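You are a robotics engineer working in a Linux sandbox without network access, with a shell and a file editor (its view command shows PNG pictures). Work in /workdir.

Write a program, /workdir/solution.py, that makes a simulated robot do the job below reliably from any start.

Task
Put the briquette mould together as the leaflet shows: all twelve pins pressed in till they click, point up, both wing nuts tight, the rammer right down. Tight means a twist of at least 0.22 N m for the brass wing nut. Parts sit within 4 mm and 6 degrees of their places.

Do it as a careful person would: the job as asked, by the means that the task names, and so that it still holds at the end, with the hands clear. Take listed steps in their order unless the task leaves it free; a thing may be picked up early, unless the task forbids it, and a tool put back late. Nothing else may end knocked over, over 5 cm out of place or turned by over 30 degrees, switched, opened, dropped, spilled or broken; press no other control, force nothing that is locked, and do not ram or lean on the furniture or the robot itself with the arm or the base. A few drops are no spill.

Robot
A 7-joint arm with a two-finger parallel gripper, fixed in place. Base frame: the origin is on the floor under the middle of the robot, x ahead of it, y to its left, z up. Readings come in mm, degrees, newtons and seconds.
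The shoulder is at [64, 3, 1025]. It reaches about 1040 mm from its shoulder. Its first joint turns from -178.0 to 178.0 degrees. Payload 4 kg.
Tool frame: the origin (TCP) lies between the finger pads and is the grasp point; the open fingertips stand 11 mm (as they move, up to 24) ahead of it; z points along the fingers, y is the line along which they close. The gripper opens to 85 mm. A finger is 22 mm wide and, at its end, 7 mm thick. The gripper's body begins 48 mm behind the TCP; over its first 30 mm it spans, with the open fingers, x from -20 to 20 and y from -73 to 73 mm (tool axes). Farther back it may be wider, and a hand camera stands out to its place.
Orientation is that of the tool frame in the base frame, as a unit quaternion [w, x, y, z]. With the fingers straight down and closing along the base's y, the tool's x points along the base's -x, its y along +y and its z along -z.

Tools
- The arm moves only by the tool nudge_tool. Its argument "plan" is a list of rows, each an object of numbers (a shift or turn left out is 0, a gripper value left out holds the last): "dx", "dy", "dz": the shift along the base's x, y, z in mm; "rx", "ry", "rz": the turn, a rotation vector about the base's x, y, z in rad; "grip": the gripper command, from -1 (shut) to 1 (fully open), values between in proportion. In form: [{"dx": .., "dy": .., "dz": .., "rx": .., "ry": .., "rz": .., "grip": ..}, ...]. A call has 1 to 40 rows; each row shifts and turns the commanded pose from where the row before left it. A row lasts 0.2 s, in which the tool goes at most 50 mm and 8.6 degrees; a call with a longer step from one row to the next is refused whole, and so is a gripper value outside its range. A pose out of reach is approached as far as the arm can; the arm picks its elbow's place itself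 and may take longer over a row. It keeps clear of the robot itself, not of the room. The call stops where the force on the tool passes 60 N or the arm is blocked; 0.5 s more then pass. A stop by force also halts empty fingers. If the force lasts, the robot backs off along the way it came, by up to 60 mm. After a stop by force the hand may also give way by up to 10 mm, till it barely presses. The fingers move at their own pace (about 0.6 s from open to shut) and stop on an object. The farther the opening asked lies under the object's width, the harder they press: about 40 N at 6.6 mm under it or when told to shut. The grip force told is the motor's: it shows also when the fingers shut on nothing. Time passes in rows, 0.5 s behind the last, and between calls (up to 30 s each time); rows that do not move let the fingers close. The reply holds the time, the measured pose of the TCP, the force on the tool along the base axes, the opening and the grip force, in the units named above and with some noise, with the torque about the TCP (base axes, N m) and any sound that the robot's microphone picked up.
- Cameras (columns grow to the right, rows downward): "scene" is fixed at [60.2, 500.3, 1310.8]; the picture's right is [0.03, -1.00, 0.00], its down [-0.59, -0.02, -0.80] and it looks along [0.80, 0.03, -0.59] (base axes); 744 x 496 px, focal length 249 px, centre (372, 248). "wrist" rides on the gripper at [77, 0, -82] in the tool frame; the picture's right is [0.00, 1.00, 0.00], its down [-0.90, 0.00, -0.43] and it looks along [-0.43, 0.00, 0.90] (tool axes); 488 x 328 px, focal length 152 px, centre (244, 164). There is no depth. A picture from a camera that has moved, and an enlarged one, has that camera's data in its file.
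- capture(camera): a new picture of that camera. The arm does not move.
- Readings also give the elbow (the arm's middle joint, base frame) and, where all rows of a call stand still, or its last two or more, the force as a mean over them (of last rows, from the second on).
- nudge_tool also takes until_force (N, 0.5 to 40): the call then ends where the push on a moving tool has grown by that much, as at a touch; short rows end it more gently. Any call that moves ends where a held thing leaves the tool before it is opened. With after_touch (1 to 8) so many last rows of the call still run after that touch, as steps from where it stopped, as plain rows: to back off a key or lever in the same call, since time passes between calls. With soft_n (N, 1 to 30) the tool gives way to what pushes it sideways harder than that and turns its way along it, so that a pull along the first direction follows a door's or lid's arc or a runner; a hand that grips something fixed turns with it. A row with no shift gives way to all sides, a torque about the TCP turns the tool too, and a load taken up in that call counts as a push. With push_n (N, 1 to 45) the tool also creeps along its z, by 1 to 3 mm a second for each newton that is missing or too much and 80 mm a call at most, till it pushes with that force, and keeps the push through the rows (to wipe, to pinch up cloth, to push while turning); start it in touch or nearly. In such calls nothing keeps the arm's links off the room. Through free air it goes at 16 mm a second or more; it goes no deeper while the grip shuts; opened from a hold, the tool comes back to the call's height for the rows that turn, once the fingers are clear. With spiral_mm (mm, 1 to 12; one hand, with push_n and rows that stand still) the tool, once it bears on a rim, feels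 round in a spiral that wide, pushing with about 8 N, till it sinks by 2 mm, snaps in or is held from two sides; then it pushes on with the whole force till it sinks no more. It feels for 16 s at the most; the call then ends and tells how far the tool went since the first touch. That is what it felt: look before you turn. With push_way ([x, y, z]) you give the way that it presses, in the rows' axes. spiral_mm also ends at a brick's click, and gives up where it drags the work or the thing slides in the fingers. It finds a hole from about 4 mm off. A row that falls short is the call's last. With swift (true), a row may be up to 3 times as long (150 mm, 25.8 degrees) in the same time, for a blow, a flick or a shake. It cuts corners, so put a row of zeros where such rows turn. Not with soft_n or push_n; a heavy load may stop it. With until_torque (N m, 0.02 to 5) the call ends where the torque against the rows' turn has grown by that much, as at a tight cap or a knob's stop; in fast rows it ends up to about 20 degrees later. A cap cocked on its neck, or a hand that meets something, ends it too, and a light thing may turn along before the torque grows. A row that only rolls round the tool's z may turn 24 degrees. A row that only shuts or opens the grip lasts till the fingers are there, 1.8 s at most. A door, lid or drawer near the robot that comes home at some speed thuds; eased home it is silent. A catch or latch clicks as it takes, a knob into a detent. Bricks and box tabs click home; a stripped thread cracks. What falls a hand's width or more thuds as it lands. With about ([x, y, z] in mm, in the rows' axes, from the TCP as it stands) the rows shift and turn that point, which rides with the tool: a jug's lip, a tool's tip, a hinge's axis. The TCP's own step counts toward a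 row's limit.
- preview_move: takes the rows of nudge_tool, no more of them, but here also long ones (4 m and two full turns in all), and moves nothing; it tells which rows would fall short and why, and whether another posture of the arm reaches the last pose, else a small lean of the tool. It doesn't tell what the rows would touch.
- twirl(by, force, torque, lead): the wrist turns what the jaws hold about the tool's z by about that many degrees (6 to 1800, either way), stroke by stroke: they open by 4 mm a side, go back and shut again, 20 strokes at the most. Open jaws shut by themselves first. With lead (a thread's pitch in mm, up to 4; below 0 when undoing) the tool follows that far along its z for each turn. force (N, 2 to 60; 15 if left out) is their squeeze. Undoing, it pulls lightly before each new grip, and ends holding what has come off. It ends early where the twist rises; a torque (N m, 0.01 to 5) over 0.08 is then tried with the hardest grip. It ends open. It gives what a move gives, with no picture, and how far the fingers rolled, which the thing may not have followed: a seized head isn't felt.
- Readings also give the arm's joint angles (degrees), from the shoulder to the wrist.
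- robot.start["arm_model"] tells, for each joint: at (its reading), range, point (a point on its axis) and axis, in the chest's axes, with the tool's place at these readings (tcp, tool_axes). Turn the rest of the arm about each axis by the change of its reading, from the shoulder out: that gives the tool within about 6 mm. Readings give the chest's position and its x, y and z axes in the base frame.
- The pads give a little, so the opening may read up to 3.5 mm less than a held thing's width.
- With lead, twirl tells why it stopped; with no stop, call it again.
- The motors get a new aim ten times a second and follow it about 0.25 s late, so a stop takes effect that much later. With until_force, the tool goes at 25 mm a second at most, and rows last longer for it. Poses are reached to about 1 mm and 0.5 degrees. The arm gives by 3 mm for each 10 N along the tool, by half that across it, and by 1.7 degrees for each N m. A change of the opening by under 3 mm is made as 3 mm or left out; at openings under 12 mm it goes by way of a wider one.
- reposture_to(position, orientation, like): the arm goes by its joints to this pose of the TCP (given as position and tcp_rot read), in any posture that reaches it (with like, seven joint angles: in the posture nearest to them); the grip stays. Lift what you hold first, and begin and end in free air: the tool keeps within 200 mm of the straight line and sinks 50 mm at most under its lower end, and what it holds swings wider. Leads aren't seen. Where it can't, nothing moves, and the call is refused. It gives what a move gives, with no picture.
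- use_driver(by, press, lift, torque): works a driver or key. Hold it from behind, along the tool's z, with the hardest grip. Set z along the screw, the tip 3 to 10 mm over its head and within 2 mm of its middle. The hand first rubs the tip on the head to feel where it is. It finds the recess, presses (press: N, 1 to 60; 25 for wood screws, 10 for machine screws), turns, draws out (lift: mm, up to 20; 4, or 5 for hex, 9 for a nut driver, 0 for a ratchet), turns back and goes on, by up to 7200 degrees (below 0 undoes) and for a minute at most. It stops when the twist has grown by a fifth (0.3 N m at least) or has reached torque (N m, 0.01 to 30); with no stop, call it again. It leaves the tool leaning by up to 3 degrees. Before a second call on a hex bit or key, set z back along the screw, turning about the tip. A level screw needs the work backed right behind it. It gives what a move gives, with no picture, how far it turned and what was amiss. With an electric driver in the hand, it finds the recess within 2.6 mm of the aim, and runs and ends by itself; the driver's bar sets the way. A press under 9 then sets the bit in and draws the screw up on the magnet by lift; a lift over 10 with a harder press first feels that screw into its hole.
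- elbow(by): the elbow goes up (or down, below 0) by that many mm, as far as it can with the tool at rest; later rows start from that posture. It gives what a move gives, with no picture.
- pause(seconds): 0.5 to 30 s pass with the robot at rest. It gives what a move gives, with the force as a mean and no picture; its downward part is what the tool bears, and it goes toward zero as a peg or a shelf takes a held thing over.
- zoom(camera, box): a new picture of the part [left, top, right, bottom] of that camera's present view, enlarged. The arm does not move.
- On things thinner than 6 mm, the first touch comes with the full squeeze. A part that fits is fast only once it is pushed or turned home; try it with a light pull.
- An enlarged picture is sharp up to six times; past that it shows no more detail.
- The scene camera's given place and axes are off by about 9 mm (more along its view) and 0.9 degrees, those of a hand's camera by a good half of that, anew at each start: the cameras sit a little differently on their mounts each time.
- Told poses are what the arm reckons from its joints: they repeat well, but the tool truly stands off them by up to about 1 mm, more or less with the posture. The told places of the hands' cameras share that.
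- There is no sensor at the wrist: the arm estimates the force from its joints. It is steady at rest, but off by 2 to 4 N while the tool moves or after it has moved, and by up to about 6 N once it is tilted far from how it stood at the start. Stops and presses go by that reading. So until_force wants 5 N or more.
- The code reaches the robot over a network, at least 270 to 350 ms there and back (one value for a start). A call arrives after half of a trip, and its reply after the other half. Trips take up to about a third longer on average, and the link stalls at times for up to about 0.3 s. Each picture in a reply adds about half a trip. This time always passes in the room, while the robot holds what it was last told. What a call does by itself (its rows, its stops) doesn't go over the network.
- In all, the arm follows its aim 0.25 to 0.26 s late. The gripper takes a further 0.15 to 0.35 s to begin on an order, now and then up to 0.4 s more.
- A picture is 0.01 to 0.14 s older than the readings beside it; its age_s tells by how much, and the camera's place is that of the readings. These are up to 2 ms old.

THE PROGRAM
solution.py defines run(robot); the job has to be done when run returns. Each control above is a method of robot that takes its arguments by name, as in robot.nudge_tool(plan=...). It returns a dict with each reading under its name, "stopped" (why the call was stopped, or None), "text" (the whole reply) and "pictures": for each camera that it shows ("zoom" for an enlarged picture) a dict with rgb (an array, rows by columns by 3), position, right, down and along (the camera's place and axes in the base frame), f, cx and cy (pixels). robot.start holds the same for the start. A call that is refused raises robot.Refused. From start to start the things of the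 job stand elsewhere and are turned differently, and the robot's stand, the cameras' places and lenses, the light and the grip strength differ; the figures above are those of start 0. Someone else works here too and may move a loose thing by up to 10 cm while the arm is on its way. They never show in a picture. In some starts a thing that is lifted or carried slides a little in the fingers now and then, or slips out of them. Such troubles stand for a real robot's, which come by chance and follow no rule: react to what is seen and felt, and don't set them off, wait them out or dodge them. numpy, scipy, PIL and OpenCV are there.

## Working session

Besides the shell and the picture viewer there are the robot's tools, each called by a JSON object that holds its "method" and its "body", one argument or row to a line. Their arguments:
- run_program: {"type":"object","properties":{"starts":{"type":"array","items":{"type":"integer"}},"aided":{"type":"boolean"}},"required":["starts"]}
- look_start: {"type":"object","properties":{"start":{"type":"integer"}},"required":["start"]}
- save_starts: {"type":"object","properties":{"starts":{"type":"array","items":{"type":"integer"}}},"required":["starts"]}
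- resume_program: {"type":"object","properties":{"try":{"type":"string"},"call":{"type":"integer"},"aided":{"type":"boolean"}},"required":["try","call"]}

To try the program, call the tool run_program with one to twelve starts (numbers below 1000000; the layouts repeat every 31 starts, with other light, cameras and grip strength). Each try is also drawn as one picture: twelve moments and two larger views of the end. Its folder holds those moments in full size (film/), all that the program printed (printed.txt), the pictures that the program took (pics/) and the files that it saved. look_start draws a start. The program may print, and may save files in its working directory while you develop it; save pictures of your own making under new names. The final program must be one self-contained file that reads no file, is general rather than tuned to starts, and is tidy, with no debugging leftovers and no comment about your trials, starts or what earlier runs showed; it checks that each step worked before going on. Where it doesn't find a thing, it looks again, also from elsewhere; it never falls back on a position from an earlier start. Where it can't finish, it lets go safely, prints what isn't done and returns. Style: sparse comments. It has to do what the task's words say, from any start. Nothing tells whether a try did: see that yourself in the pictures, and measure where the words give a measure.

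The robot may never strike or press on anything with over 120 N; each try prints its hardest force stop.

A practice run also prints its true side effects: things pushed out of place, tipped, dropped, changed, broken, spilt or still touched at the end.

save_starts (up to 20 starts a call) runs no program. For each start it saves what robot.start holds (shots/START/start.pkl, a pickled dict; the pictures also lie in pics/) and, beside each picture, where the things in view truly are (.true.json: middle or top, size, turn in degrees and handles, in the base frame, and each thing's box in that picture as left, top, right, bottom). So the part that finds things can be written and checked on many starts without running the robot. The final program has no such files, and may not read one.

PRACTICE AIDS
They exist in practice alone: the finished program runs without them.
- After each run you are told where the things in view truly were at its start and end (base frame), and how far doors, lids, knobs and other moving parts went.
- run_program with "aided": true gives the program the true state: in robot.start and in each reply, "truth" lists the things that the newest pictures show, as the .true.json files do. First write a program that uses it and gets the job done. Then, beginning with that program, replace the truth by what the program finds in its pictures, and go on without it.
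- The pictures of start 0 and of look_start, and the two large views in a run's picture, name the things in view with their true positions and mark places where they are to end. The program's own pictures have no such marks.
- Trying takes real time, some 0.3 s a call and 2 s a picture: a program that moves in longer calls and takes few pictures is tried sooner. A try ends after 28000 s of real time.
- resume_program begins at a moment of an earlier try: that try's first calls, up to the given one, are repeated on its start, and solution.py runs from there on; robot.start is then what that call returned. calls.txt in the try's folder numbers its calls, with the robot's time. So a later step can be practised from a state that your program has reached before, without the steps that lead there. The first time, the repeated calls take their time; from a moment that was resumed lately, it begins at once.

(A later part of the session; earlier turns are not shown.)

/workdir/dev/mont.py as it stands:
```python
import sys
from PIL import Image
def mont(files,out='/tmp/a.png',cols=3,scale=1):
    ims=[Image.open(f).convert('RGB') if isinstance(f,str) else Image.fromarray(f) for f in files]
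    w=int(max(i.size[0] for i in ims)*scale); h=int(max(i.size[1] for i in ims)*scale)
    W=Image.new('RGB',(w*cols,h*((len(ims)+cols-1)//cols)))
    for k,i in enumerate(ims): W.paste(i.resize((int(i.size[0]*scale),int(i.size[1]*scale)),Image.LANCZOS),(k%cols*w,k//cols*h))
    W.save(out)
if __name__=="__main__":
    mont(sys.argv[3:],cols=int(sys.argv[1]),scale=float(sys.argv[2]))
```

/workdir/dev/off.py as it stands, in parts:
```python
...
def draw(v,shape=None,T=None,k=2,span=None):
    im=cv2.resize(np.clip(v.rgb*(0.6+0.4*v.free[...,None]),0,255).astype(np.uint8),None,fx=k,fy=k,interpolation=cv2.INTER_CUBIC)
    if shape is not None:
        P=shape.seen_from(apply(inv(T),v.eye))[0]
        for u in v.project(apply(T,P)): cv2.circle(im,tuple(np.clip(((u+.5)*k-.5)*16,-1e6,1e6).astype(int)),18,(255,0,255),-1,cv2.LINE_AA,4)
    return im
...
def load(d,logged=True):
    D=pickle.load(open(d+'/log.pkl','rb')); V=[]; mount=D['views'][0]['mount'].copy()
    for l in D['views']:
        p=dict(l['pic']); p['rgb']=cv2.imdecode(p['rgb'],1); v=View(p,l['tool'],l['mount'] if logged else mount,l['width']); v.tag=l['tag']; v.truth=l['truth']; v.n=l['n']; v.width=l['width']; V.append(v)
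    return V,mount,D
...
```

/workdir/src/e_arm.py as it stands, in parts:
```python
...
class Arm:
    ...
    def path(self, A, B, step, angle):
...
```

```bash
cd /workdir && for f in dev/build.sh dev/p2.py dev/r1.py dev/r2.py dev/r3.py dev/resume.py dev/ed.py dev/off.py dev/calls.py; do echo "=== $f"; cat $f; done; ls dev runs; nproc
```

```text
=== dev/build.sh
# build.sh [dev script]: sources + dev wrapper + script -> solution.py ; no argument: the final program
cd /workdir
if [ -z "$1" ]; then cat src/[a-z]_*.py | grep -v '# dev$' > solution.py; else cat src/[a-y]_*.py dev/wrap.py $1 > solution.py; fi
python -m py_compile solution.py && wc -l solution.py
=== dev/p2.py
def body(robot):
    j=Job(robot); j.find_base(); j.calibrate(); j.survey(); checkpoint(j,'survey')
    j.press_pins(); checkpoint(j,'pins')
    j.attempt(j.fit_lifter); checkpoint(j,'lifter')
    j.attempt(j.fit_barrel); checkpoint(j,'barrel')
    j.attempt(j.fit_rammer); checkpoint(j,'rammer')
def run(robot): guarded(body,robot)
=== dev/r1.py
def body(robot):
    j=restore(robot); j.arm.readings=0; B=j.things['board']; j.things['board']=stand(B[:3,3],yaw_of(B))
    j.attempt(j.fit_barrel,3); checkpoint(j,'barrel')
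    j.attempt(j.fit_rammer,2); checkpoint(j,'rammer')
def run(robot): guarded(body,robot)
=== dev/r2.py
def body(robot):
    j=restore(robot); arm=j.arm
    name='nut 0'; j.locate_nut('nut 1')
    for _ in range(4):
        assert j.locate_nut(name); T=j.things[name]
        if lean_of(T)<10 and arm.stretch(down(T[:3,3]+40*UP,0))<0: break
        j.right_nut(name)
    checkpoint(j,'upright')
    note(robot.preview_move(plan=[dict(dx=100),dict(dx=400,dz=-50),dict(rz=3.)]))
    T=j.things[name]=stand(T[:3,3],yaw_of(T))
    grasps=[Grasp(T@down([0,0,3],a)@shift(z=-tip_ahead(16.6)),16.6,30) for a in (0,180)]
    g=min(grasps,key=lambda g:abs(arm.roll_of(g.tool)-arm.azimuth(T[:3,3])))
    assert j.take(name,g,Solid(NUT_PIECES))
    j.see_held(Solid(NUT_PIECES))
    stud=j.on_base(STUD_AT,0,STUD_TOP); rel=yaw_of(arm.pose@j.held[1])-arm.roll_of(arm.pose)
    goal=stand(stud,arm.azimuth(stud)+90+rel)
    j.carry(shift(z=12)@goal); j.see_base(); j.see_held(Solid(NUT_PIECES)); goal[:3,3]=j.on_base(STUD_AT,0,STUD_TOP)
    checkpoint(j,'stud')
    note('left',j.lower(goal,6,14),arm.reply['force'],arm.reply['moment'],truth('nut'))
    for k in range(8):
        arm.move(turn(z=0)@moved(arm.aim,np.r_[0,0,-0.3,0,0,-30]),angle=15,still=1)
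        note(k,arm.pose[2,3],arm.aim[2,3],arm.roll_of(arm.pose),arm.reply['force'],arm.reply['moment'],arm.width,arm.heard,truth('nut'))
    arm.look(stud,30)
def run(robot): guarded(body,robot)
=== dev/r3.py
def body(robot):
    j=restore(robot); arm=j.arm; stud=j.on_base(STUD_AT,0,STUD_TOP); az=arm.azimuth(stud)
    def mz(): return arm.reply['moment'][2]
    for k in range(22):
        arm.grip(50)
        v=arm.look(stud,30); T,s=fit([v],Solid(NUT_PIECES),arm.pose@j.held[1],(0.5,0.5,5,.5,.5,10),(3,2,1,1)); h=T[2,3]-j.level()
        arm.move(moved(arm.aim,np.r_[0,0,between(arm.pose@j.held[1],T)[2],0,0,179.9]),angle=23,still=1); arm.grip(0); m0=mz()
        a0=arm.roll_of(arm.pose)
        if h<80.3: checkpoint(j,'s%d'%k)
        st=arm.move(moved(arm.aim,np.r_[0,0,-0.62,0,0,-179.9]),angle=12 if h>80.5 else 6,still=2,until_torque=0.55)
        note(k,st,'nut',h,s,between(arm.pose@j.held[1],T)[5],'turn',arm.roll_of(arm.pose)-a0,arm.reply['force'],m0,mz(),arm.width,arm.heard)
        if st: break
    checkpoint(j,'snug')
    for k in range(16):
        if k%4==0: arm.look(stud,30)
        arm.move(moved(arm.aim,np.r_[0,0,0,0,0,-4]),still=4)
        note('step',arm.roll_of(arm.aim),arm.roll_of(arm.pose),arm.reply['force'],arm.reply['moment'],arm.width,arm.reply['finger_force'],arm.heard)
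        if abs(mz())>1.5: break
    arm.look(stud,30)
def run(robot): guarded(body,robot)
=== dev/resume.py
# python dev/resume.py RUN label script : builds a solution.py that goes on from that checkpoint
import sys,pickle,base64,zlib,os
cp=pickle.load(open(sys.argv[1]+'/log.pkl','rb'))['state']['cp'][sys.argv[2]]
open('/tmp/res.py','w').write('RESUME=%r\n'%base64.b64encode(zlib.compress(pickle.dumps(cp))).decode()+open(sys.argv[3]).read())
os.system('sh /workdir/dev/build.sh /tmp/res.py'); print('resume at call',cp[0])
=== dev/ed.py
def sub(f,a,b):
    f='/workdir/src/'+[x for x in __import__('os').listdir('/workdir/src') if x.startswith(f)][0]
    s=open(f).read(); assert s.count(a)==1,(f,s.count(a),a); open(f,'w').write(s.replace(a,b))
def cut(f,a,z,b):
    """replaces from a up to (not including) z"""
    f='/workdir/src/'+[x for x in __import__('os').listdir('/workdir/src') if x.startswith(f)][0]
    s=open(f).read(); assert s.count(a)==1,(f,s.count(a),a); i=s.index(a); k=s.index(z,i+1) if z else len(s); open(f,'w').write(s[:i]+b+s[k:])
=== dev/off.py
# offline helpers: loads the sources, turns old logs into Views
import sys,glob,pickle,numpy as np,cv2
sys.path.insert(0,'/workdir/dev')
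from mont import mont
np.set_printoptions(precision=2,suppress=True,linewidth=200)
for _f in sorted(glob.glob('/workdir/src/[a-y]_*.py')): exec(compile(open(_f).read(),_f,'exec'))
M0=shift(77,0,-82); M0[:3,:3]=Rotation.from_matrix([[0,-0.9028,-0.430],[1,0,0],[0,-0.430,0.9028]]).as_matrix()
def oldviews(f):
    L=pickle.load(open(f,'rb')); mount=M0.copy(); out=[]
    for l in L:
        v=View(l['pic']); tool=v.told@inv(M0); b=tool[:3,3]-l['r']['position']; out.append((l,tool,b))
    b=np.mean([o[2] for o in out],0); V=[]
    for l,tool,_ in out:
        tool[:3,3]-=b; v=View(l['pic'],tool,mount,l['r']['gripper_width']); v.tag=l['tag']; v.truth=l['z'].get('truth'); V.append(v)
    return V,mount
def draw(v,shape=None,T=None,k=2,span=None):
    im=cv2.resize(np.clip(v.rgb*(0.6+0.4*v.free[...,None]),0,255).astype(np.uint8),None,fx=k,fy=k,interpolation=cv2.INTER_CUBIC)
    if shape is not None:
        P=shape.seen_from(apply(inv(T),v.eye))[0]
        for u in v.project(apply(T,P)): cv2.circle(im,tuple(np.clip(((u+.5)*k-.5)*16,-1e6,1e6).astype(int)),18,(255,0,255),-1,cv2.LINE_AA,4)
    return im
def ortho(v,T,half,ppm=4,grid=10):
    g=(np.arange(int(2*half*ppm))+.5)/ppm-half; U,W=np.meshgrid(g,-g)
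    o=np.clip(v.sample(v.rgb,v.project(apply(T,np.stack([U,W,0*U],-1)))),0,255).astype(np.uint8).copy()
    for a in range(-int(half)//grid*grid,int(half)+1,grid):
        for b in range(-int(half)//grid*grid,int(half)+1,grid): cv2.circle(o,(int((a+half)*ppm),int((half-b)*ppm)),2 if a%(5*grid)==0 and b%(5*grid)==0 else 1,(255,0,255),-1)
    return o
def tr(v,name): return [t for t in v.truth if name in t['name']]
def pp(T): return '%s yaw %.1f lean %.1f'%(T[:3,3].round(2),yaw_of(T),lean_of(T))
def load(d,logged=True):
    D=pickle.load(open(d+'/log.pkl','rb')); V=[]; mount=D['views'][0]['mount'].copy()
    for l in D['views']:
        p=dict(l['pic']); p['rgb']=cv2.imdecode(p['rgb'],1); v=View(p,l['tool'],l['mount'] if logged else mount,l['width']); v.tag=l['tag']; v.truth=l['truth']; v.n=l['n']; v.width=l['width']; V.append(v)
    return V,mount,D
SURVEY=['runs/009_start%d'%s for s in (0,2,3,5,6,8,9,11,14,16,17,19)]
def survey(d):
    V,mount,D=load(d,False); C=[v for v in V if v.tag=='cal']; T=D['state']['B']; sh=base_shape()
    T,q=calibrate(C,sh,T,mount); dz=D['state']['touch']-tip_ahead(0)-T[2,3]; mount[2,3]-=dz; T[2,3]+=dz
    C+=[v for v in V if v.tag in('over','area','rack')][:4]; T,q=calibrate(C,sh,T,mount)
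    dz=D['state']['touch']-tip_ahead(0)-T[2,3]; mount[2,3]-=dz; T[2,3]+=dz
    G={}
    for v in V: G.setdefault(v.tag,[]).append(v)
    return G,T,q
def tpose(v,name,z=747):
    t=tr(v,name)[0]; return stand(t['centre'][:2]+[z],t['yaw'])
def note(*a): print('   ',*[np.round(x,1) if isinstance(x,(float,np.ndarray)) else x for x in a])
def truth(*a): return ''
def fakejob(d):
    G,B,q=survey(d); j=Job.__new__(Job); a=j.arm=Arm.__new__(Arm); a.shoulder=np.array([60,0,1025.]); a.aim=down(B[:3,3]+[0,0,150],45); a.mount=M0
    j.things={'base':B,'board':B@shift(0,60,-20),'rack':B@shift(-233.7,-4.8,65)}; j.seated=list(range(12)); j.fitted=set(); j.held=None; j.lost_at={}
    for n in ('lifter','barrel','rammer'):
        v=G[n][0]; j.things[n]=fit(G[n],Job.SHAPES[n],search(v,Job.SHAPES[n],tpose(v,n)[:3,3],110)[0][0],FREE,(8,5,3,1.5,1))[0]
    return j,G
=== dev/calls.py
import pickle,sys,numpy as np
D=pickle.load(open(sys.argv[1]+'/log.pkl','rb')); a,b=int(sys.argv[2]),int(sys.argv[3]); name=sys.argv[4] if len(sys.argv)>4 else None; prev=None
for n,nm,kw,r in D['calls']:
    T=[(tuple(int(x) for x in t['centre']),int(t['yaw']),t['tilt']) for t in r.get('truth',[]) if name and name in t['name']]
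    if a<=n<=b:
        d=np.sum([[w.get(k,0) for k in('dx','dy','dz')] for w in kw['plan']],0).round(0) if 'plan' in kw else ''
        print(n,nm[:5],len(kw.get('plan',[])),d,{k:v for k,v in kw.items() if k not in('plan','camera','box')} or '',r.get('time_s',''),r.get('position',''),r.get('force',''),r.get('gripper_width',''),r.get('finger_force',''),r.get('heard',''),(r.get('stopped') or '')[8:55],[t for t in T if prev is None or t not in prev][:3] or '')
    prev=T
dev:
X0.npy
X1.npy
build.sh
cal1.py
cal2.py
calls.py
ed.py
kin.py
last.sh
lib0.py
m.py
mont.py
off.py
old_job.py
p1.py
p2.py
r1.py
r2.py
r3.py
resume.py
survey.py
wrap.py

runs:
002_start0
003_start0
004_start0
005_start0
006_start0
007_start0
008_start1
008_start15
008_start16
008_start19
008_start4
008_start8
009_start0
009_start11
009_start14
009_start16
009_start17
009_start19
009_start2
009_start3
009_start5
009_start6
009_start8
009_start9
010_start0
010_start13
010_start5
010_start7
011_start0
012_start13
012_start7
013_start7
014_start7
015_start7
016_start7
017_start7
018_start7
2
```

View /workdir/start0/pics/000_scene.png

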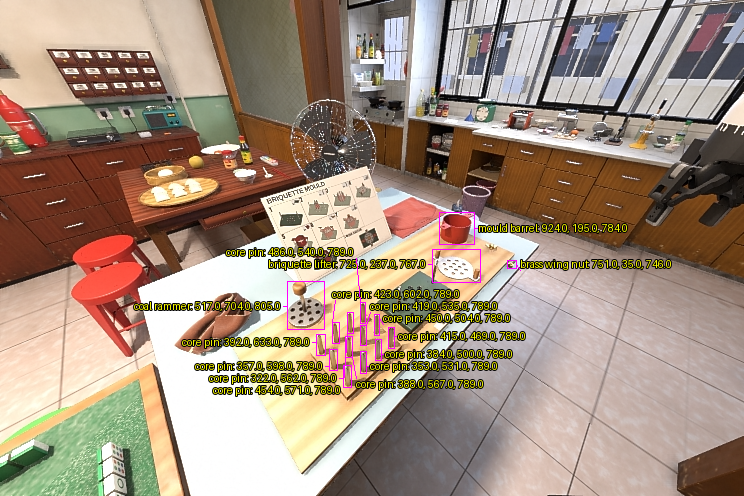

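```bash
cd /workdir && cat dev/wrap.py dev/last.sh; cat runs/018_start7/notes.txt | cut -c1-220; cat runs/016_start7/notes.txt | cut -c1-260; cat runs/017_start7/notes.txt | cut -c1-200 | head -30
```

```text
# ---- dev only
import pickle,traceback
np.set_printoptions(precision=1,suppress=True,linewidth=200)
LOG=[];TXT=[];STATE={}
def note(*a): TXT.append('[%d %.0f] '%(Spy.n,Spy.t)+' '.join(str(np.round(x,2)) if isinstance(x,(float,np.ndarray)) else str(x) for x in a))
class Spy:
    n=0;t=0;truth=None;calls=[]
    def __init__(s,rb): s.rb=rb; s.start=rb.start; s.Refused=rb.Refused; Spy.truth=rb.start.get('truth')
    def __getattr__(s,name):
        def f(**kw):
            r=getattr(s.rb,name)(**kw); Spy.n+=1; Spy.t=r.get('time_s',Spy.t); Spy.truth=r.get('truth',Spy.truth)
            Spy.calls.append((Spy.n,name,kw,{k:v for k,v in r.items() if k!='pictures'})); return r
        return f
_vi=View.__init__
_look=Arm.look
def look(s,*a,**k):
    keep={}
    def vi(v,pic,*b,**c): keep['pic']=pic; _vi(v,pic,*b,**c)
    View.__init__=vi; v=_look(s,*a,**k); View.__init__=_vi
    import sys; fr=sys._getframe(1); tag=STATE.pop('tag',None) or fr.f_code.co_name+'/'+fr.f_back.f_code.co_name
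    p=dict(keep['pic']); p['rgb']=cv2.imencode('.png',p['rgb'])[1]
    LOG.append(dict(n=Spy.n,tag=tag,pic=p,tool=v.tool,width=s.width,mount=s.mount.copy(),truth=Spy.truth)); STATE['mount']=s.mount
    return v
Arm.look=look
def pp(T): return '%s y%.1f l%.1f'%(T[:3,3].round(1),yaw_of(T),lean_of(T))
def truth(name,near=None,r=60): return [(t['centre'],t['yaw'],t['tilt']) for t in Spy.truth or [] if name in t['name'] and (near is None or gap(t['centre'],near)<r)]
def guarded(body,robot):
    try: body(Spy(robot))
    except Exception: note(traceback.format_exc()); print(traceback.format_exc()[-600:])
    finally:
        pickle.dump(dict(views=LOG,calls=Spy.calls,state=STATE),open('log.pkl','wb')); open('notes.txt','w').write('\n'.join(TXT)+'\n')
import copy,base64
def checkpoint(j,label):
    a={k:v for k,v in j.arm.__dict__.items() if k!='robot'}; a['reply']={k:v for k,v in a['reply'].items() if k not in('pictures','truth')}
    a['wide']=dict(a['wide'],rgb=a['wide']['rgb'][:,:,:1]*0)
    STATE.setdefault('cp',{})[label]=(Spy.n,copy.deepcopy((a,{k:v for k,v in j.__dict__.items() if k not in('robot','arm')}))); note('== checkpoint',label)
def restore(robot):
    import zlib
    n,(a,d)=pickle.loads(zlib.decompress(base64.b64decode(RESUME))); j=Job.__new__(Job); j.__dict__.update(d); j.robot=robot
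    j.arm=Arm.__new__(Arm); j.arm.__dict__.update(a); j.arm.robot=robot; j.arm.wide['rgb']=np.repeat(a['wide']['rgb'],3,2); Spy.n=n; return j
R=$(ls -d runs/* | tail -1); cut -c1-400 $R/printed.txt | tail -n ${1:-80}; python3 dev/mont.py ${2:-4} ${3:-1} $(ls $R/pics/*.png | grep -v '/000_' | tail -n ${4:-16})
[342 693] 0 False nut 85.4 0.88 1.07 turn -180.06 [0.6, -0.7, 1.2] 0.14 0.06 16.8 
[347 705] 1 False nut 84.4 0.87 0.98 turn -179.9 [2.9, -1.4, 1.2] 0.12 0.09 16.8 
[352 720] 2 False nut 84.15 0.88 0.9 turn -180.06 [1.3, -3.2, 0.4] -0.06 -0.02 16.8 
[357 734] 3 False nut 83.11 0.84 1.74 turn -180.35 [1.9, -1.1, -0.3] 0.01 0.21 16.8 
[362 746] 4 False nut 82.91 0.91 1.67 turn -180.16 [2.8, -2.0, 0.6] 0.13 0.06 16.8 
[367 759] 5 False nut 82.14 0.87 2.16 turn -180.16 [3.6, -0.5, 1.4] 0.11 0.14 16.8 
[372 771] 6 False nut 81.4 0.86 2.4 turn -180.16 [-0.2, -0.3, 3.2] 0.14 0.08 16.8 
[377 784] 7 False nut 80.9 0.92 2.39 turn -179.84 [2.8, -1.6, 1.5] 0.11 0.1 16.8 
[382 796] 8 False nut 80.73 0.8 3.52 turn -180.0 [-1.3, -3.4, 2.1] 0.24 0.24 16.8 
[386 804] == checkpoint s9
[387 810] 9 True nut 79.86 0.8 -44.24 turn -132.73 [-1.5, 0.9, 0.6] 0.16 0.1 16.0 
[387 810] == checkpoint snug
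[389 812] step -16.21 -15.4 [0.6, -0.2, 1.9] [0.07, 0.05, 0.32] 16.0 40.0 
[390 814] step -20.21 -19.11 [-0.8, 0.5, 1.5] [0.19, -0.51, 0.53] 16.5 39.5 
[391 816] step -24.21 -22.96 [0.8, -0.8, 0.2] [0.26, -0.04, 0.58] 16.5 39.1 
[392 818] step -28.21 -26.93 [-0.6, -1.4, -0.8] [0.35, -0.41, 0.77] 16.5 40.1 
[394 820] step -32.21 -30.85 [-0.9, -0.1, 0.5] [0.21, -0.48, 0.73] 16.5 40.1 
[395 822] step -36.21 -34.66 [-1.6, 1.1, 0.9] [0.1, -0.69, 0.84] 16.5 39.6 
[396 824] step -40.21 -38.65 [-1.4, 1.0, 0.7] [0.03, -0.58, 0.89] 16.8 39.5 
[397 826] step -44.21 -42.45 [-1.3, 0.2, -0.1] [0.03, -0.37, 0.88] 16.8 40.2 
[399 828] step -48.21 -46.31 [-0.7, -1.2, 0.3] [0.14, -0.54, 0.89] 16.8 39.6 
[400 830] step -52.21 -50.57 [-0.5, 0.1, 0.8] [-0.05, -0.81, 1.0] 17.2 40.1 
[401 832] step -56.21 -54.16 [-0.9, 0.5, 1.6] [-0.06, -0.61, 1.1] 17.2 40.2 
[402 833] step -60.21 -58.31 [-1.0, 0.7, 0.5] [-0.11, -0.59, 1.16] 17.5 39.8 
[404 836] step -64.21 -62.1 [-1.0, -0.7, 0.5] [-0.17, -0.2, 1.27] 17.5 39.7 
[405 838] step -68.21 -66.01 [-1.4, 0.7, 0.7] [-0.19, -0.48, 1.17] 17.5 39.8 
[406 839] step -72.21 -69.8 [0.5, 0.8, 0.0] [-0.2, -0.04, 1.18] 17.5 39.7 
[407 841] step -76.21 -73.58 [-0.9, 0.1, 1.9] [-0.45, -0.57, 1.38] 17.5 39.5 
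[273 523] nut nut 1 [789.2  50.4 752.4] 0.91 ('[390.7 -47.  -11.7] y175.6 l90.7', array([ 0.3,  0.9, -0. ])) [([789.0, 51.0, 755.0], 130.0, 90)]
[281 541] nut nut 0 [772.4 114.4 752.4] 0.87 ('[324.3 -11.5 -11.1] y170.7 l91.2', array([ 0.3,  0.9, -0. ])) []
[281 541] upright None inf
[281 541] flat (10, np.float64(-6.8), 6, 7) -6.17
[283 555] check nut 0 [-0.3 -0.3 -0.  -0.   0.  -0. ] 0.93
[285 560] take nut 0 [ 0.4  0.2 -0.5 -0.1  0.   0.1] tilt 6.01 width 10.16 10.8 [-0.3, 0.0, 1.0] []
[287 562] held nut 0 [ 0.1  0.1 -1.2  0.1 -0.3 -0.4] 0.97 [758.2 115.7 775.8] y125.4 l90.9 []
[290 572] set nut 0 -3.17 10.5 []
[298 590] nut nut 0 [630.7 192.5 750.8] 0.83 ('[185.2 -37.9 -11.6] y-45.3 l89.7', array([0.3, 1. , 0. ])) []
[298 590] upright (10, np.float64(-8.0), 61, 37) -5.38
[300 597] check nut 0 [ 0.5  0.2  0.  -0.   0.   0. ] 0.94
[302 602] take nut 0 [-0.2 -0.1 -0.2  0.1  0.1 -0. ] tilt 60.95 width 9.53 10.5 [-0.2, 0.8, 3.7] []
[304 604] held nut 0 [0. 0. 0. 0. 0. 0.] 0.0 [642.3 195.9 776.9] y-90.3 l89.7 []
[307 615] set nut 0 0.8 10.0 []
[315 632] nut nut 0 [631.3 192.4 757.5] 0.9 ('[180.5 -46.9 -19.7] y135.7 l0.3', array([ 0., -0.,  1.])) []
[315 632] == checkpoint upright
[316 632] {'stopped': None, 'text': 'would fall short: row 2, 3 (row 2: joint 4 at its end (1 is at the shoulder); short by 304.0 mm and 0.0 degrees; no clear posture reaches the last pose from here)', 'would fall short': 'row 2, 3 (row 2: joint 4 at its end (
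[318 637] check nut 0 [-0.   0.3 -0.  -0.  -0.  -0.2] 0.85
[320 641] take nut 0 [ 0.1 -0.4 -0.   0.1  0.2  0. ] tilt 0.0 width 16.6 16.8 [0.9, -0.5, 1.3] []
[322 643] held nut 0 [-1.2 -0.1 -0.4  0.8  0.4  9.3] 0.29 [630.2 193.5 767.6] y99.9 l1.0 []
[324 647] base [ 0.   0.8 -0. ] 0.86
[325 647] held nut 0 [-3.7 -3.  -0.2 -2.7  3.   0.9] 0.43 [591.  293.8 871.6] y119.9 l4.0 []
[325 647] == checkpoint stud
[327 651] left -5.4 [-0.7, 0.4, 0.3] [0.13, -0.11, 0.24] [([789.0, 51.0, 755.0], 130.0, 90)]
[328 653] 0 881.6 881.53 89.03 [-1.5, -0.7, 2.4] [0.23, 0.04, 0.05] 16.8  [([789.0, 51.0, 755.0], 130.0, 90)]
[329 654] 1 881.5 881.23 58.82 [-3.5, 0.2, 3.3] [0.04, -0.34, 0.1] 16.8  [([789.0, 51.0, 755.0], 130.0, 90)]
[330 656] 2 881.4 880.93 28.82 [-3.3, 0.2, 4.0] [-0.07, -0.18, 0.1] 16.8  [([789.0, 51.0, 755.0], 130.0, 90)]
[331 657] 3 881.3 880.63 -1.15 [-3.5, -0.8, 3.8] [0.36, -0.28, -0.14] 16.8  [([789.0, 51.0, 755.0], 130.0, 90)]
[332 659] 4 881.2 880.33 -31.1 [-3.2, -0.1, 3.0] [0.08, -0.26, 0.15] 16.8  [([789.0, 51.0, 755.0], 130.0, 90)]
[333 660] 5 880.9 880.03 -61.08 [-3.7, -1.1, 2.7] [0.06, -0.19, 0.13] 16.8  [([789.0, 51.0, 755.0], 130.0, 90)]
[334 662] 6 880.8 879.73 -91.13 [-5.1, -0.8, 3.2] [0.16, -0.27, 0.05] 16.8  [([789.0, 51.0, 755.0], 130.0, 90)]
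[335 664] 7 880.7 879.43 -121.08 [-4.8, -1.4, 3.7] [0.34, -0.31, 0.17] 16.8  [([789.0, 51.0, 755.0], 130.0, 90)]
[327 651] left -5.2 [-0.4, 0.5, 0.5]
[328 655] 0 False z 115.54 -0.7 0.01 turn -180.06 [-3.9, -0.6, -0.7] 0.11 16.8  None
[330 657]    nut 87.71 0.99 [-0.5 -0.4 -0.1  0.1 -0.  -0.2]
[333 669] 1 False z 115.44 -0.8 -0.41 turn -179.65 [-5.1, -0.6, 1.5] 0.08 16.8  None
[337 681] 2 True z 115.44 -0.6 -1.23 turn -179.43 [-1.0, 1.0, 2.0] 0.36 16.8  stopped in row 17: the torque grew by the amount asked; the commanded pose is now the measured one
[337 681] == checkpoint snug
[338 683] step -62.58 -63.09 [-0.6, -0.2, 0.4] [0.27, -0.33, 0.32] 16.8 
[340 685] step -65.58 -65.76 [1.1, 0.6, 1.1] [0.04, 0.03, 0.2] 16.8 
[341 687] step -68.58 -68.91 [0.8, 1.4, 0.6] [-0.11, -0.03, 0.03] 16.8 
[342 689] step -71.58 -71.77 [1.0, -0.9, 1.0] [0.27, 0.0, 0.0] 16.8 
[343 691] step -74.58 -74.89 [0.2, -0.5, 0.7] [0.22, -0.21, 0.03] 16.8 
[345 693] step -77.58 -78.07 [0.3, -0.2, 0.7] [0.14, -0.22, -0.07] 16.8 
[346 695] step -80.58 -80.92 [-0.1, 0.2, 1.2] [0.16, -0.18, -0.01] 16.8 
[347 697] step -83.58 -83.68 [-0.5, 0.3, 1.3] [0.06, -0.27, 0.06] 16.8 
[348 698] step -86.58 -86.92 [-0.6, 0.8, 1.0] [0.06, -0.34, 0.07] 16.8 
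[350 701] step -89.58 -90.08 [-0.3, 0.7, 0.8] [-0.01, -0.17, 0.04] 16.8 
[351 703] step -92.58 -93.08 [-1.6, 0.4, 0.6] [-0.06, -0.37, 0.05] 16.8 
[352 704] step -95.58 -96.08 [-1.5, -0.6, 0.2] [0.03, -0.42, 0.06] 16.8 
[353 706] step -98.58 -99.08 [-0.9, 0.9, 1.5] [-0.12, -0.3, 0.11] 16.8 
[355 709] step -101.58 -101.93 [1.4, 0.1, 1.6] [0.05, -0.1, 0.16] 16.8 
```

```bash
cd /workdir && ls -la runs/011_start0 runs/012_start7 | head -40; cat runs/012_start7/notes.txt | cut -c1-200 | sed -n '1,30p'; df -h /workdir | tail -1; free -g | head -2
```

```text
runs/011_start0:
total 7656
drwxr-xr-x  4 agent agent    4096 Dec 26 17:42 .
drwxr-xr-x 39 agent agent    4096 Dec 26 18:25 ..
-rw-r--r--  1 agent agent    2772 Jan  1  1970 calls.txt
drwxr-xr-x  2 agent agent    4096 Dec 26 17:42 film
-rw-r--r--  1 agent agent 2026254 Jan  1  1970 film.png
-rw-r--r--  1 agent agent 5709760 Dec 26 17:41 log.pkl
-rw-r--r--  1 agent agent    4401 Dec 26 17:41 notes.txt
drwxr-xr-x  2 agent agent    4096 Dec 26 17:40 pics
-rw-r--r--  1 agent agent     601 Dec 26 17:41 printed.txt
-rw-r--r--  1 agent agent   67603 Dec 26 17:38 solution.py

runs/012_start7:
total 14688
drwxr-xr-x  4 agent agent     4096 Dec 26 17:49 .
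drwxr-xr-x 39 agent agent     4096 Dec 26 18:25 ..
-rw-r--r--  1 agent agent     4749 Jan  1  1970 calls.txt
drwxr-xr-x  2 agent agent     4096 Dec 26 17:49 film
-rw-r--r--  1 agent agent  1718851 Jan  1  1970 film.png
-rw-r--r--  1 agent agent 13213670 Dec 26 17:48 log.pkl
-rw-r--r--  1 agent agent     5078 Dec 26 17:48 notes.txt
drwxr-xr-x  2 agent agent     4096 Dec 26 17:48 pics
-rw-r--r--  1 agent agent      601 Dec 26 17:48 printed.txt
-rw-r--r--  1 agent agent    67603 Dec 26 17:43 solution.py
[3 12] wrist [531.4 355.1 759.9] y134.6 l1.2 1.0
[11 29] cal [537.4 354.  761.5] y-45.0 l0.0 1.0 [ 5.3  2.6  0.  -0.3 -0.3 -0.3]
[17 44] cal [537.3 354.  761.4] y-45.0 l0.0 0.93 [ 4.3  3.2 -0.1 -0.2 -0.1 -0.3]
[19 49] touch 4.99 [537.3 354.  766.4] y-45.0 l0.0
[26 60] board [ 0.  -0.1 -0.7  0.1  0.   0.1] 0.9
[26 60] survey lifter [689.  205.4 746.4] y135.0 l0.0 0.62 [([689.0, 202.0, 767.0], -45.0, 0)]
[26 60] survey barrel [944.9 167.4 746.4] y155.0 l0.0 0.84 [([946.0, 167.0, 784.0], 155.0, 0)]
[26 60] survey rammer [507.  651.4 746.4] y70.0 l0.0 0.67 [([507.0, 651.0, 805.0], 73.0, 0)]
[26 60] == checkpoint survey
[28 65] rack [368.7 516.7 831.4] y135.0 l0.0 0.91
[30 69] pin pin 2 [-0.2 -0.9 -0. ] 0.05 0.94 tilt 0
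[35 79] base [-0.9 -1.1  0.6] 0.79
[38 85] in 0 5.4  [-0.5, 3.4, -0.7]
[39 87] push snap [ 2.7  0.3 -0.4  0.5 -0.5  0.2] [14.6 15.  65.3] [1.3, 3.4, 1.7]
[43 95] pin pin 1 [-0.3 -0.7 -0. ] 0.01 0.97 tilt 0
[48 104] base [ 0.1  0.2 -0.6] 0.84
[51 109] in 1 9.7  [-1.3, 0.7, 1.2]
[52 111] push snap [ 0.   1.1  0.   0.2 -0.1  0.2] [-13.   13.3  65.5] [-1.3, 1.7, 1.3]
[56 119] pin pin 5 [-0.5 -1.  -0. ] 0.04 0.98 tilt 0
[61 128] base [0.9 0.7 0. ] 0.96
[64 134] in 2 8.4  [-0.4, 1.9, -1.5]
[65 136] push snap [-1.2  0.9  0.1  0.5 -0.3 -0.1] [-14.3 -14.5  65.5] [0.4, 0.6, 2.8]
[69 144] pin pin 4 [-0.3 -0.6 -0. ] 0.06 0.98 tilt 0
[74 153] base [ 0.1  0.1 -0. ] 0.96
[77 159] in 3 13.3  [-0.2, 0.1, 1.8]
[80 163] in 3 16.0  [-0.5, 1.2, 1.9]
[83 168] in 3 14.7  [0.2, 1.8, 0.5]
[86 172] in 3 8.7  [-0.3, 0.9, -1.7]
[87 174] push snap [-0.9  0.1  0.2  0.2 -0.1  0. ] [ 12.2 -12.5  65.7] [-1.6, 2.1, 2.4]
[91 182] pin pin 0 [-0.  -0.9 -0. ] 0.04 0.91 tilt 0
/dev/vda        252G  2.0G   80G   3% /
               total        used        free      shared  buff/cache   available
Mem:               3           0           3           0           0           3
```

```bash
cd /workdir && python - <<'E'
import sys; sys.path.insert(0,'dev')
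exec(open('dev/off.py').read())
V,m,D=load('runs/011_start0')
for v in V[-3:]:
    print(v.n,v.tag,[t for t in v.truth if 'pin' in t['name'] and t['tilt']>3][:3])
print(set(t['name'] for v in V for t in v.truth))
R=[v for v in V if 'find_pins' in v.tag][0]
P=[v for v in V if 'take_pin' in v.tag]
mont([draw(R,k=1),draw(P[0],k=1),draw(V[-1],k=1),draw(V[-2],k=1)],cols=2)
print([c[3]['text'] for c in D['calls'] if 'left the tool' in (c[3].get('stopped') or '')][:1])
E
grep -h DROP runs/01*/notes.txt | cut -c1-160
```

```text
80 see_base/set_pin [{'name': 'core pin', 'centre': [545.0, 489.0, 773.0], 'size': [12.0, 12.0, 85.0], 'yaw': 47.0, 'tilt': 90, 'foot_top_z': [764.0, 782.0]}, {'name': 'core pin', 'centre': [448.0, 506.0, 790.0], 'size': [12.0, 12.0, 85.0], 'yaw': -30.0, 'tilt': 11, 'foot_top_z': [746.0, 833.0]}]
88 take_pin/<lambda> [{'name': 'core pin', 'centre': [545.0, 489.0, 773.0], 'size': [12.0, 12.0, 85.0], 'yaw': 47.0, 'tilt': 90, 'foot_top_z': [764.0, 782.0]}, {'name': 'core pin', 'centre': [448.0, 506.0, 790.0], 'size': [12.0, 12.0, 85.0], 'yaw': -30.0, 'tilt': 11, 'foot_top_z': [746.0, 833.0]}]
93 see_base/set_pin [{'name': 'core pin', 'centre': [545.0, 489.0, 773.0], 'size': [12.0, 12.0, 85.0], 'yaw': 47.0, 'tilt': 90, 'foot_top_z': [764.0, 782.0]}, {'name': 'core pin', 'centre': [449.0, 507.0, 790.0], 'size': [12.0, 12.0, 85.0], 'yaw': -31.0, 'tilt': 10, 'foot_top_z': [746.0, 833.0]}, {'name': 'core pin', 'centre': [576.0, 344.0, 836.0], 'size': [12.0, 12.0, 85.0], 'yaw': -46.0, 'tilt': 19, 'foot_top_z': [793.0, 879.0]}]
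{'coal rammer', 'brass wing nut', 'briquette lifter', 'mould barrel', 'core pin'}
["time_s: 101.6\nposition: [450.6, 508.5, 855.6]\ntcp_rot: [0.003, 0.705, 0.709, 0.0]\nforce: [-0.2, -2.5, 1.4]\nmoment: [0.42, 0.09, -0.16]\ngripper_width: 0.0\nfinger_force: 30.4\njoint angles: [48.0, 55.5, -11.3, 53.8, 10.0, 71.5, 32.6]\nelbow: [296.0, 254.0, 1264.0]\njoints allow a turn about the tool's z of: [230.0, -160.0]\nchest position: [-0.0, 0.0, 1024.9]\nchest axes: [[1.0, 0.0, 0.0], [0.0, 1.0, 0.0], [0.0, 0.0, 1.0]]\nstopped in row 3: the held thing left the tool; the commanded pose is now the measured one"]
[46 102] DROP pin 1 [450.6 508.5 855.6] stopped in row 3: the held thing left the tool; the commanded pose is now the measured one [([322.0, 562.0, 789.0], -45.
[53 114] DROP pin 5 [553.7 469.7 864.6] stopped in row 10: the held thing left the tool; the commanded pose is now the measured one [([543.0, 490.0, 773.0], 47.
[59 123] DROP pin 4 [422.3 541.6 855.7] stopped in row 3: the held thing left the tool; the commanded pose is now the measured one [([326.0, 564.0, 789.0], -45.
```

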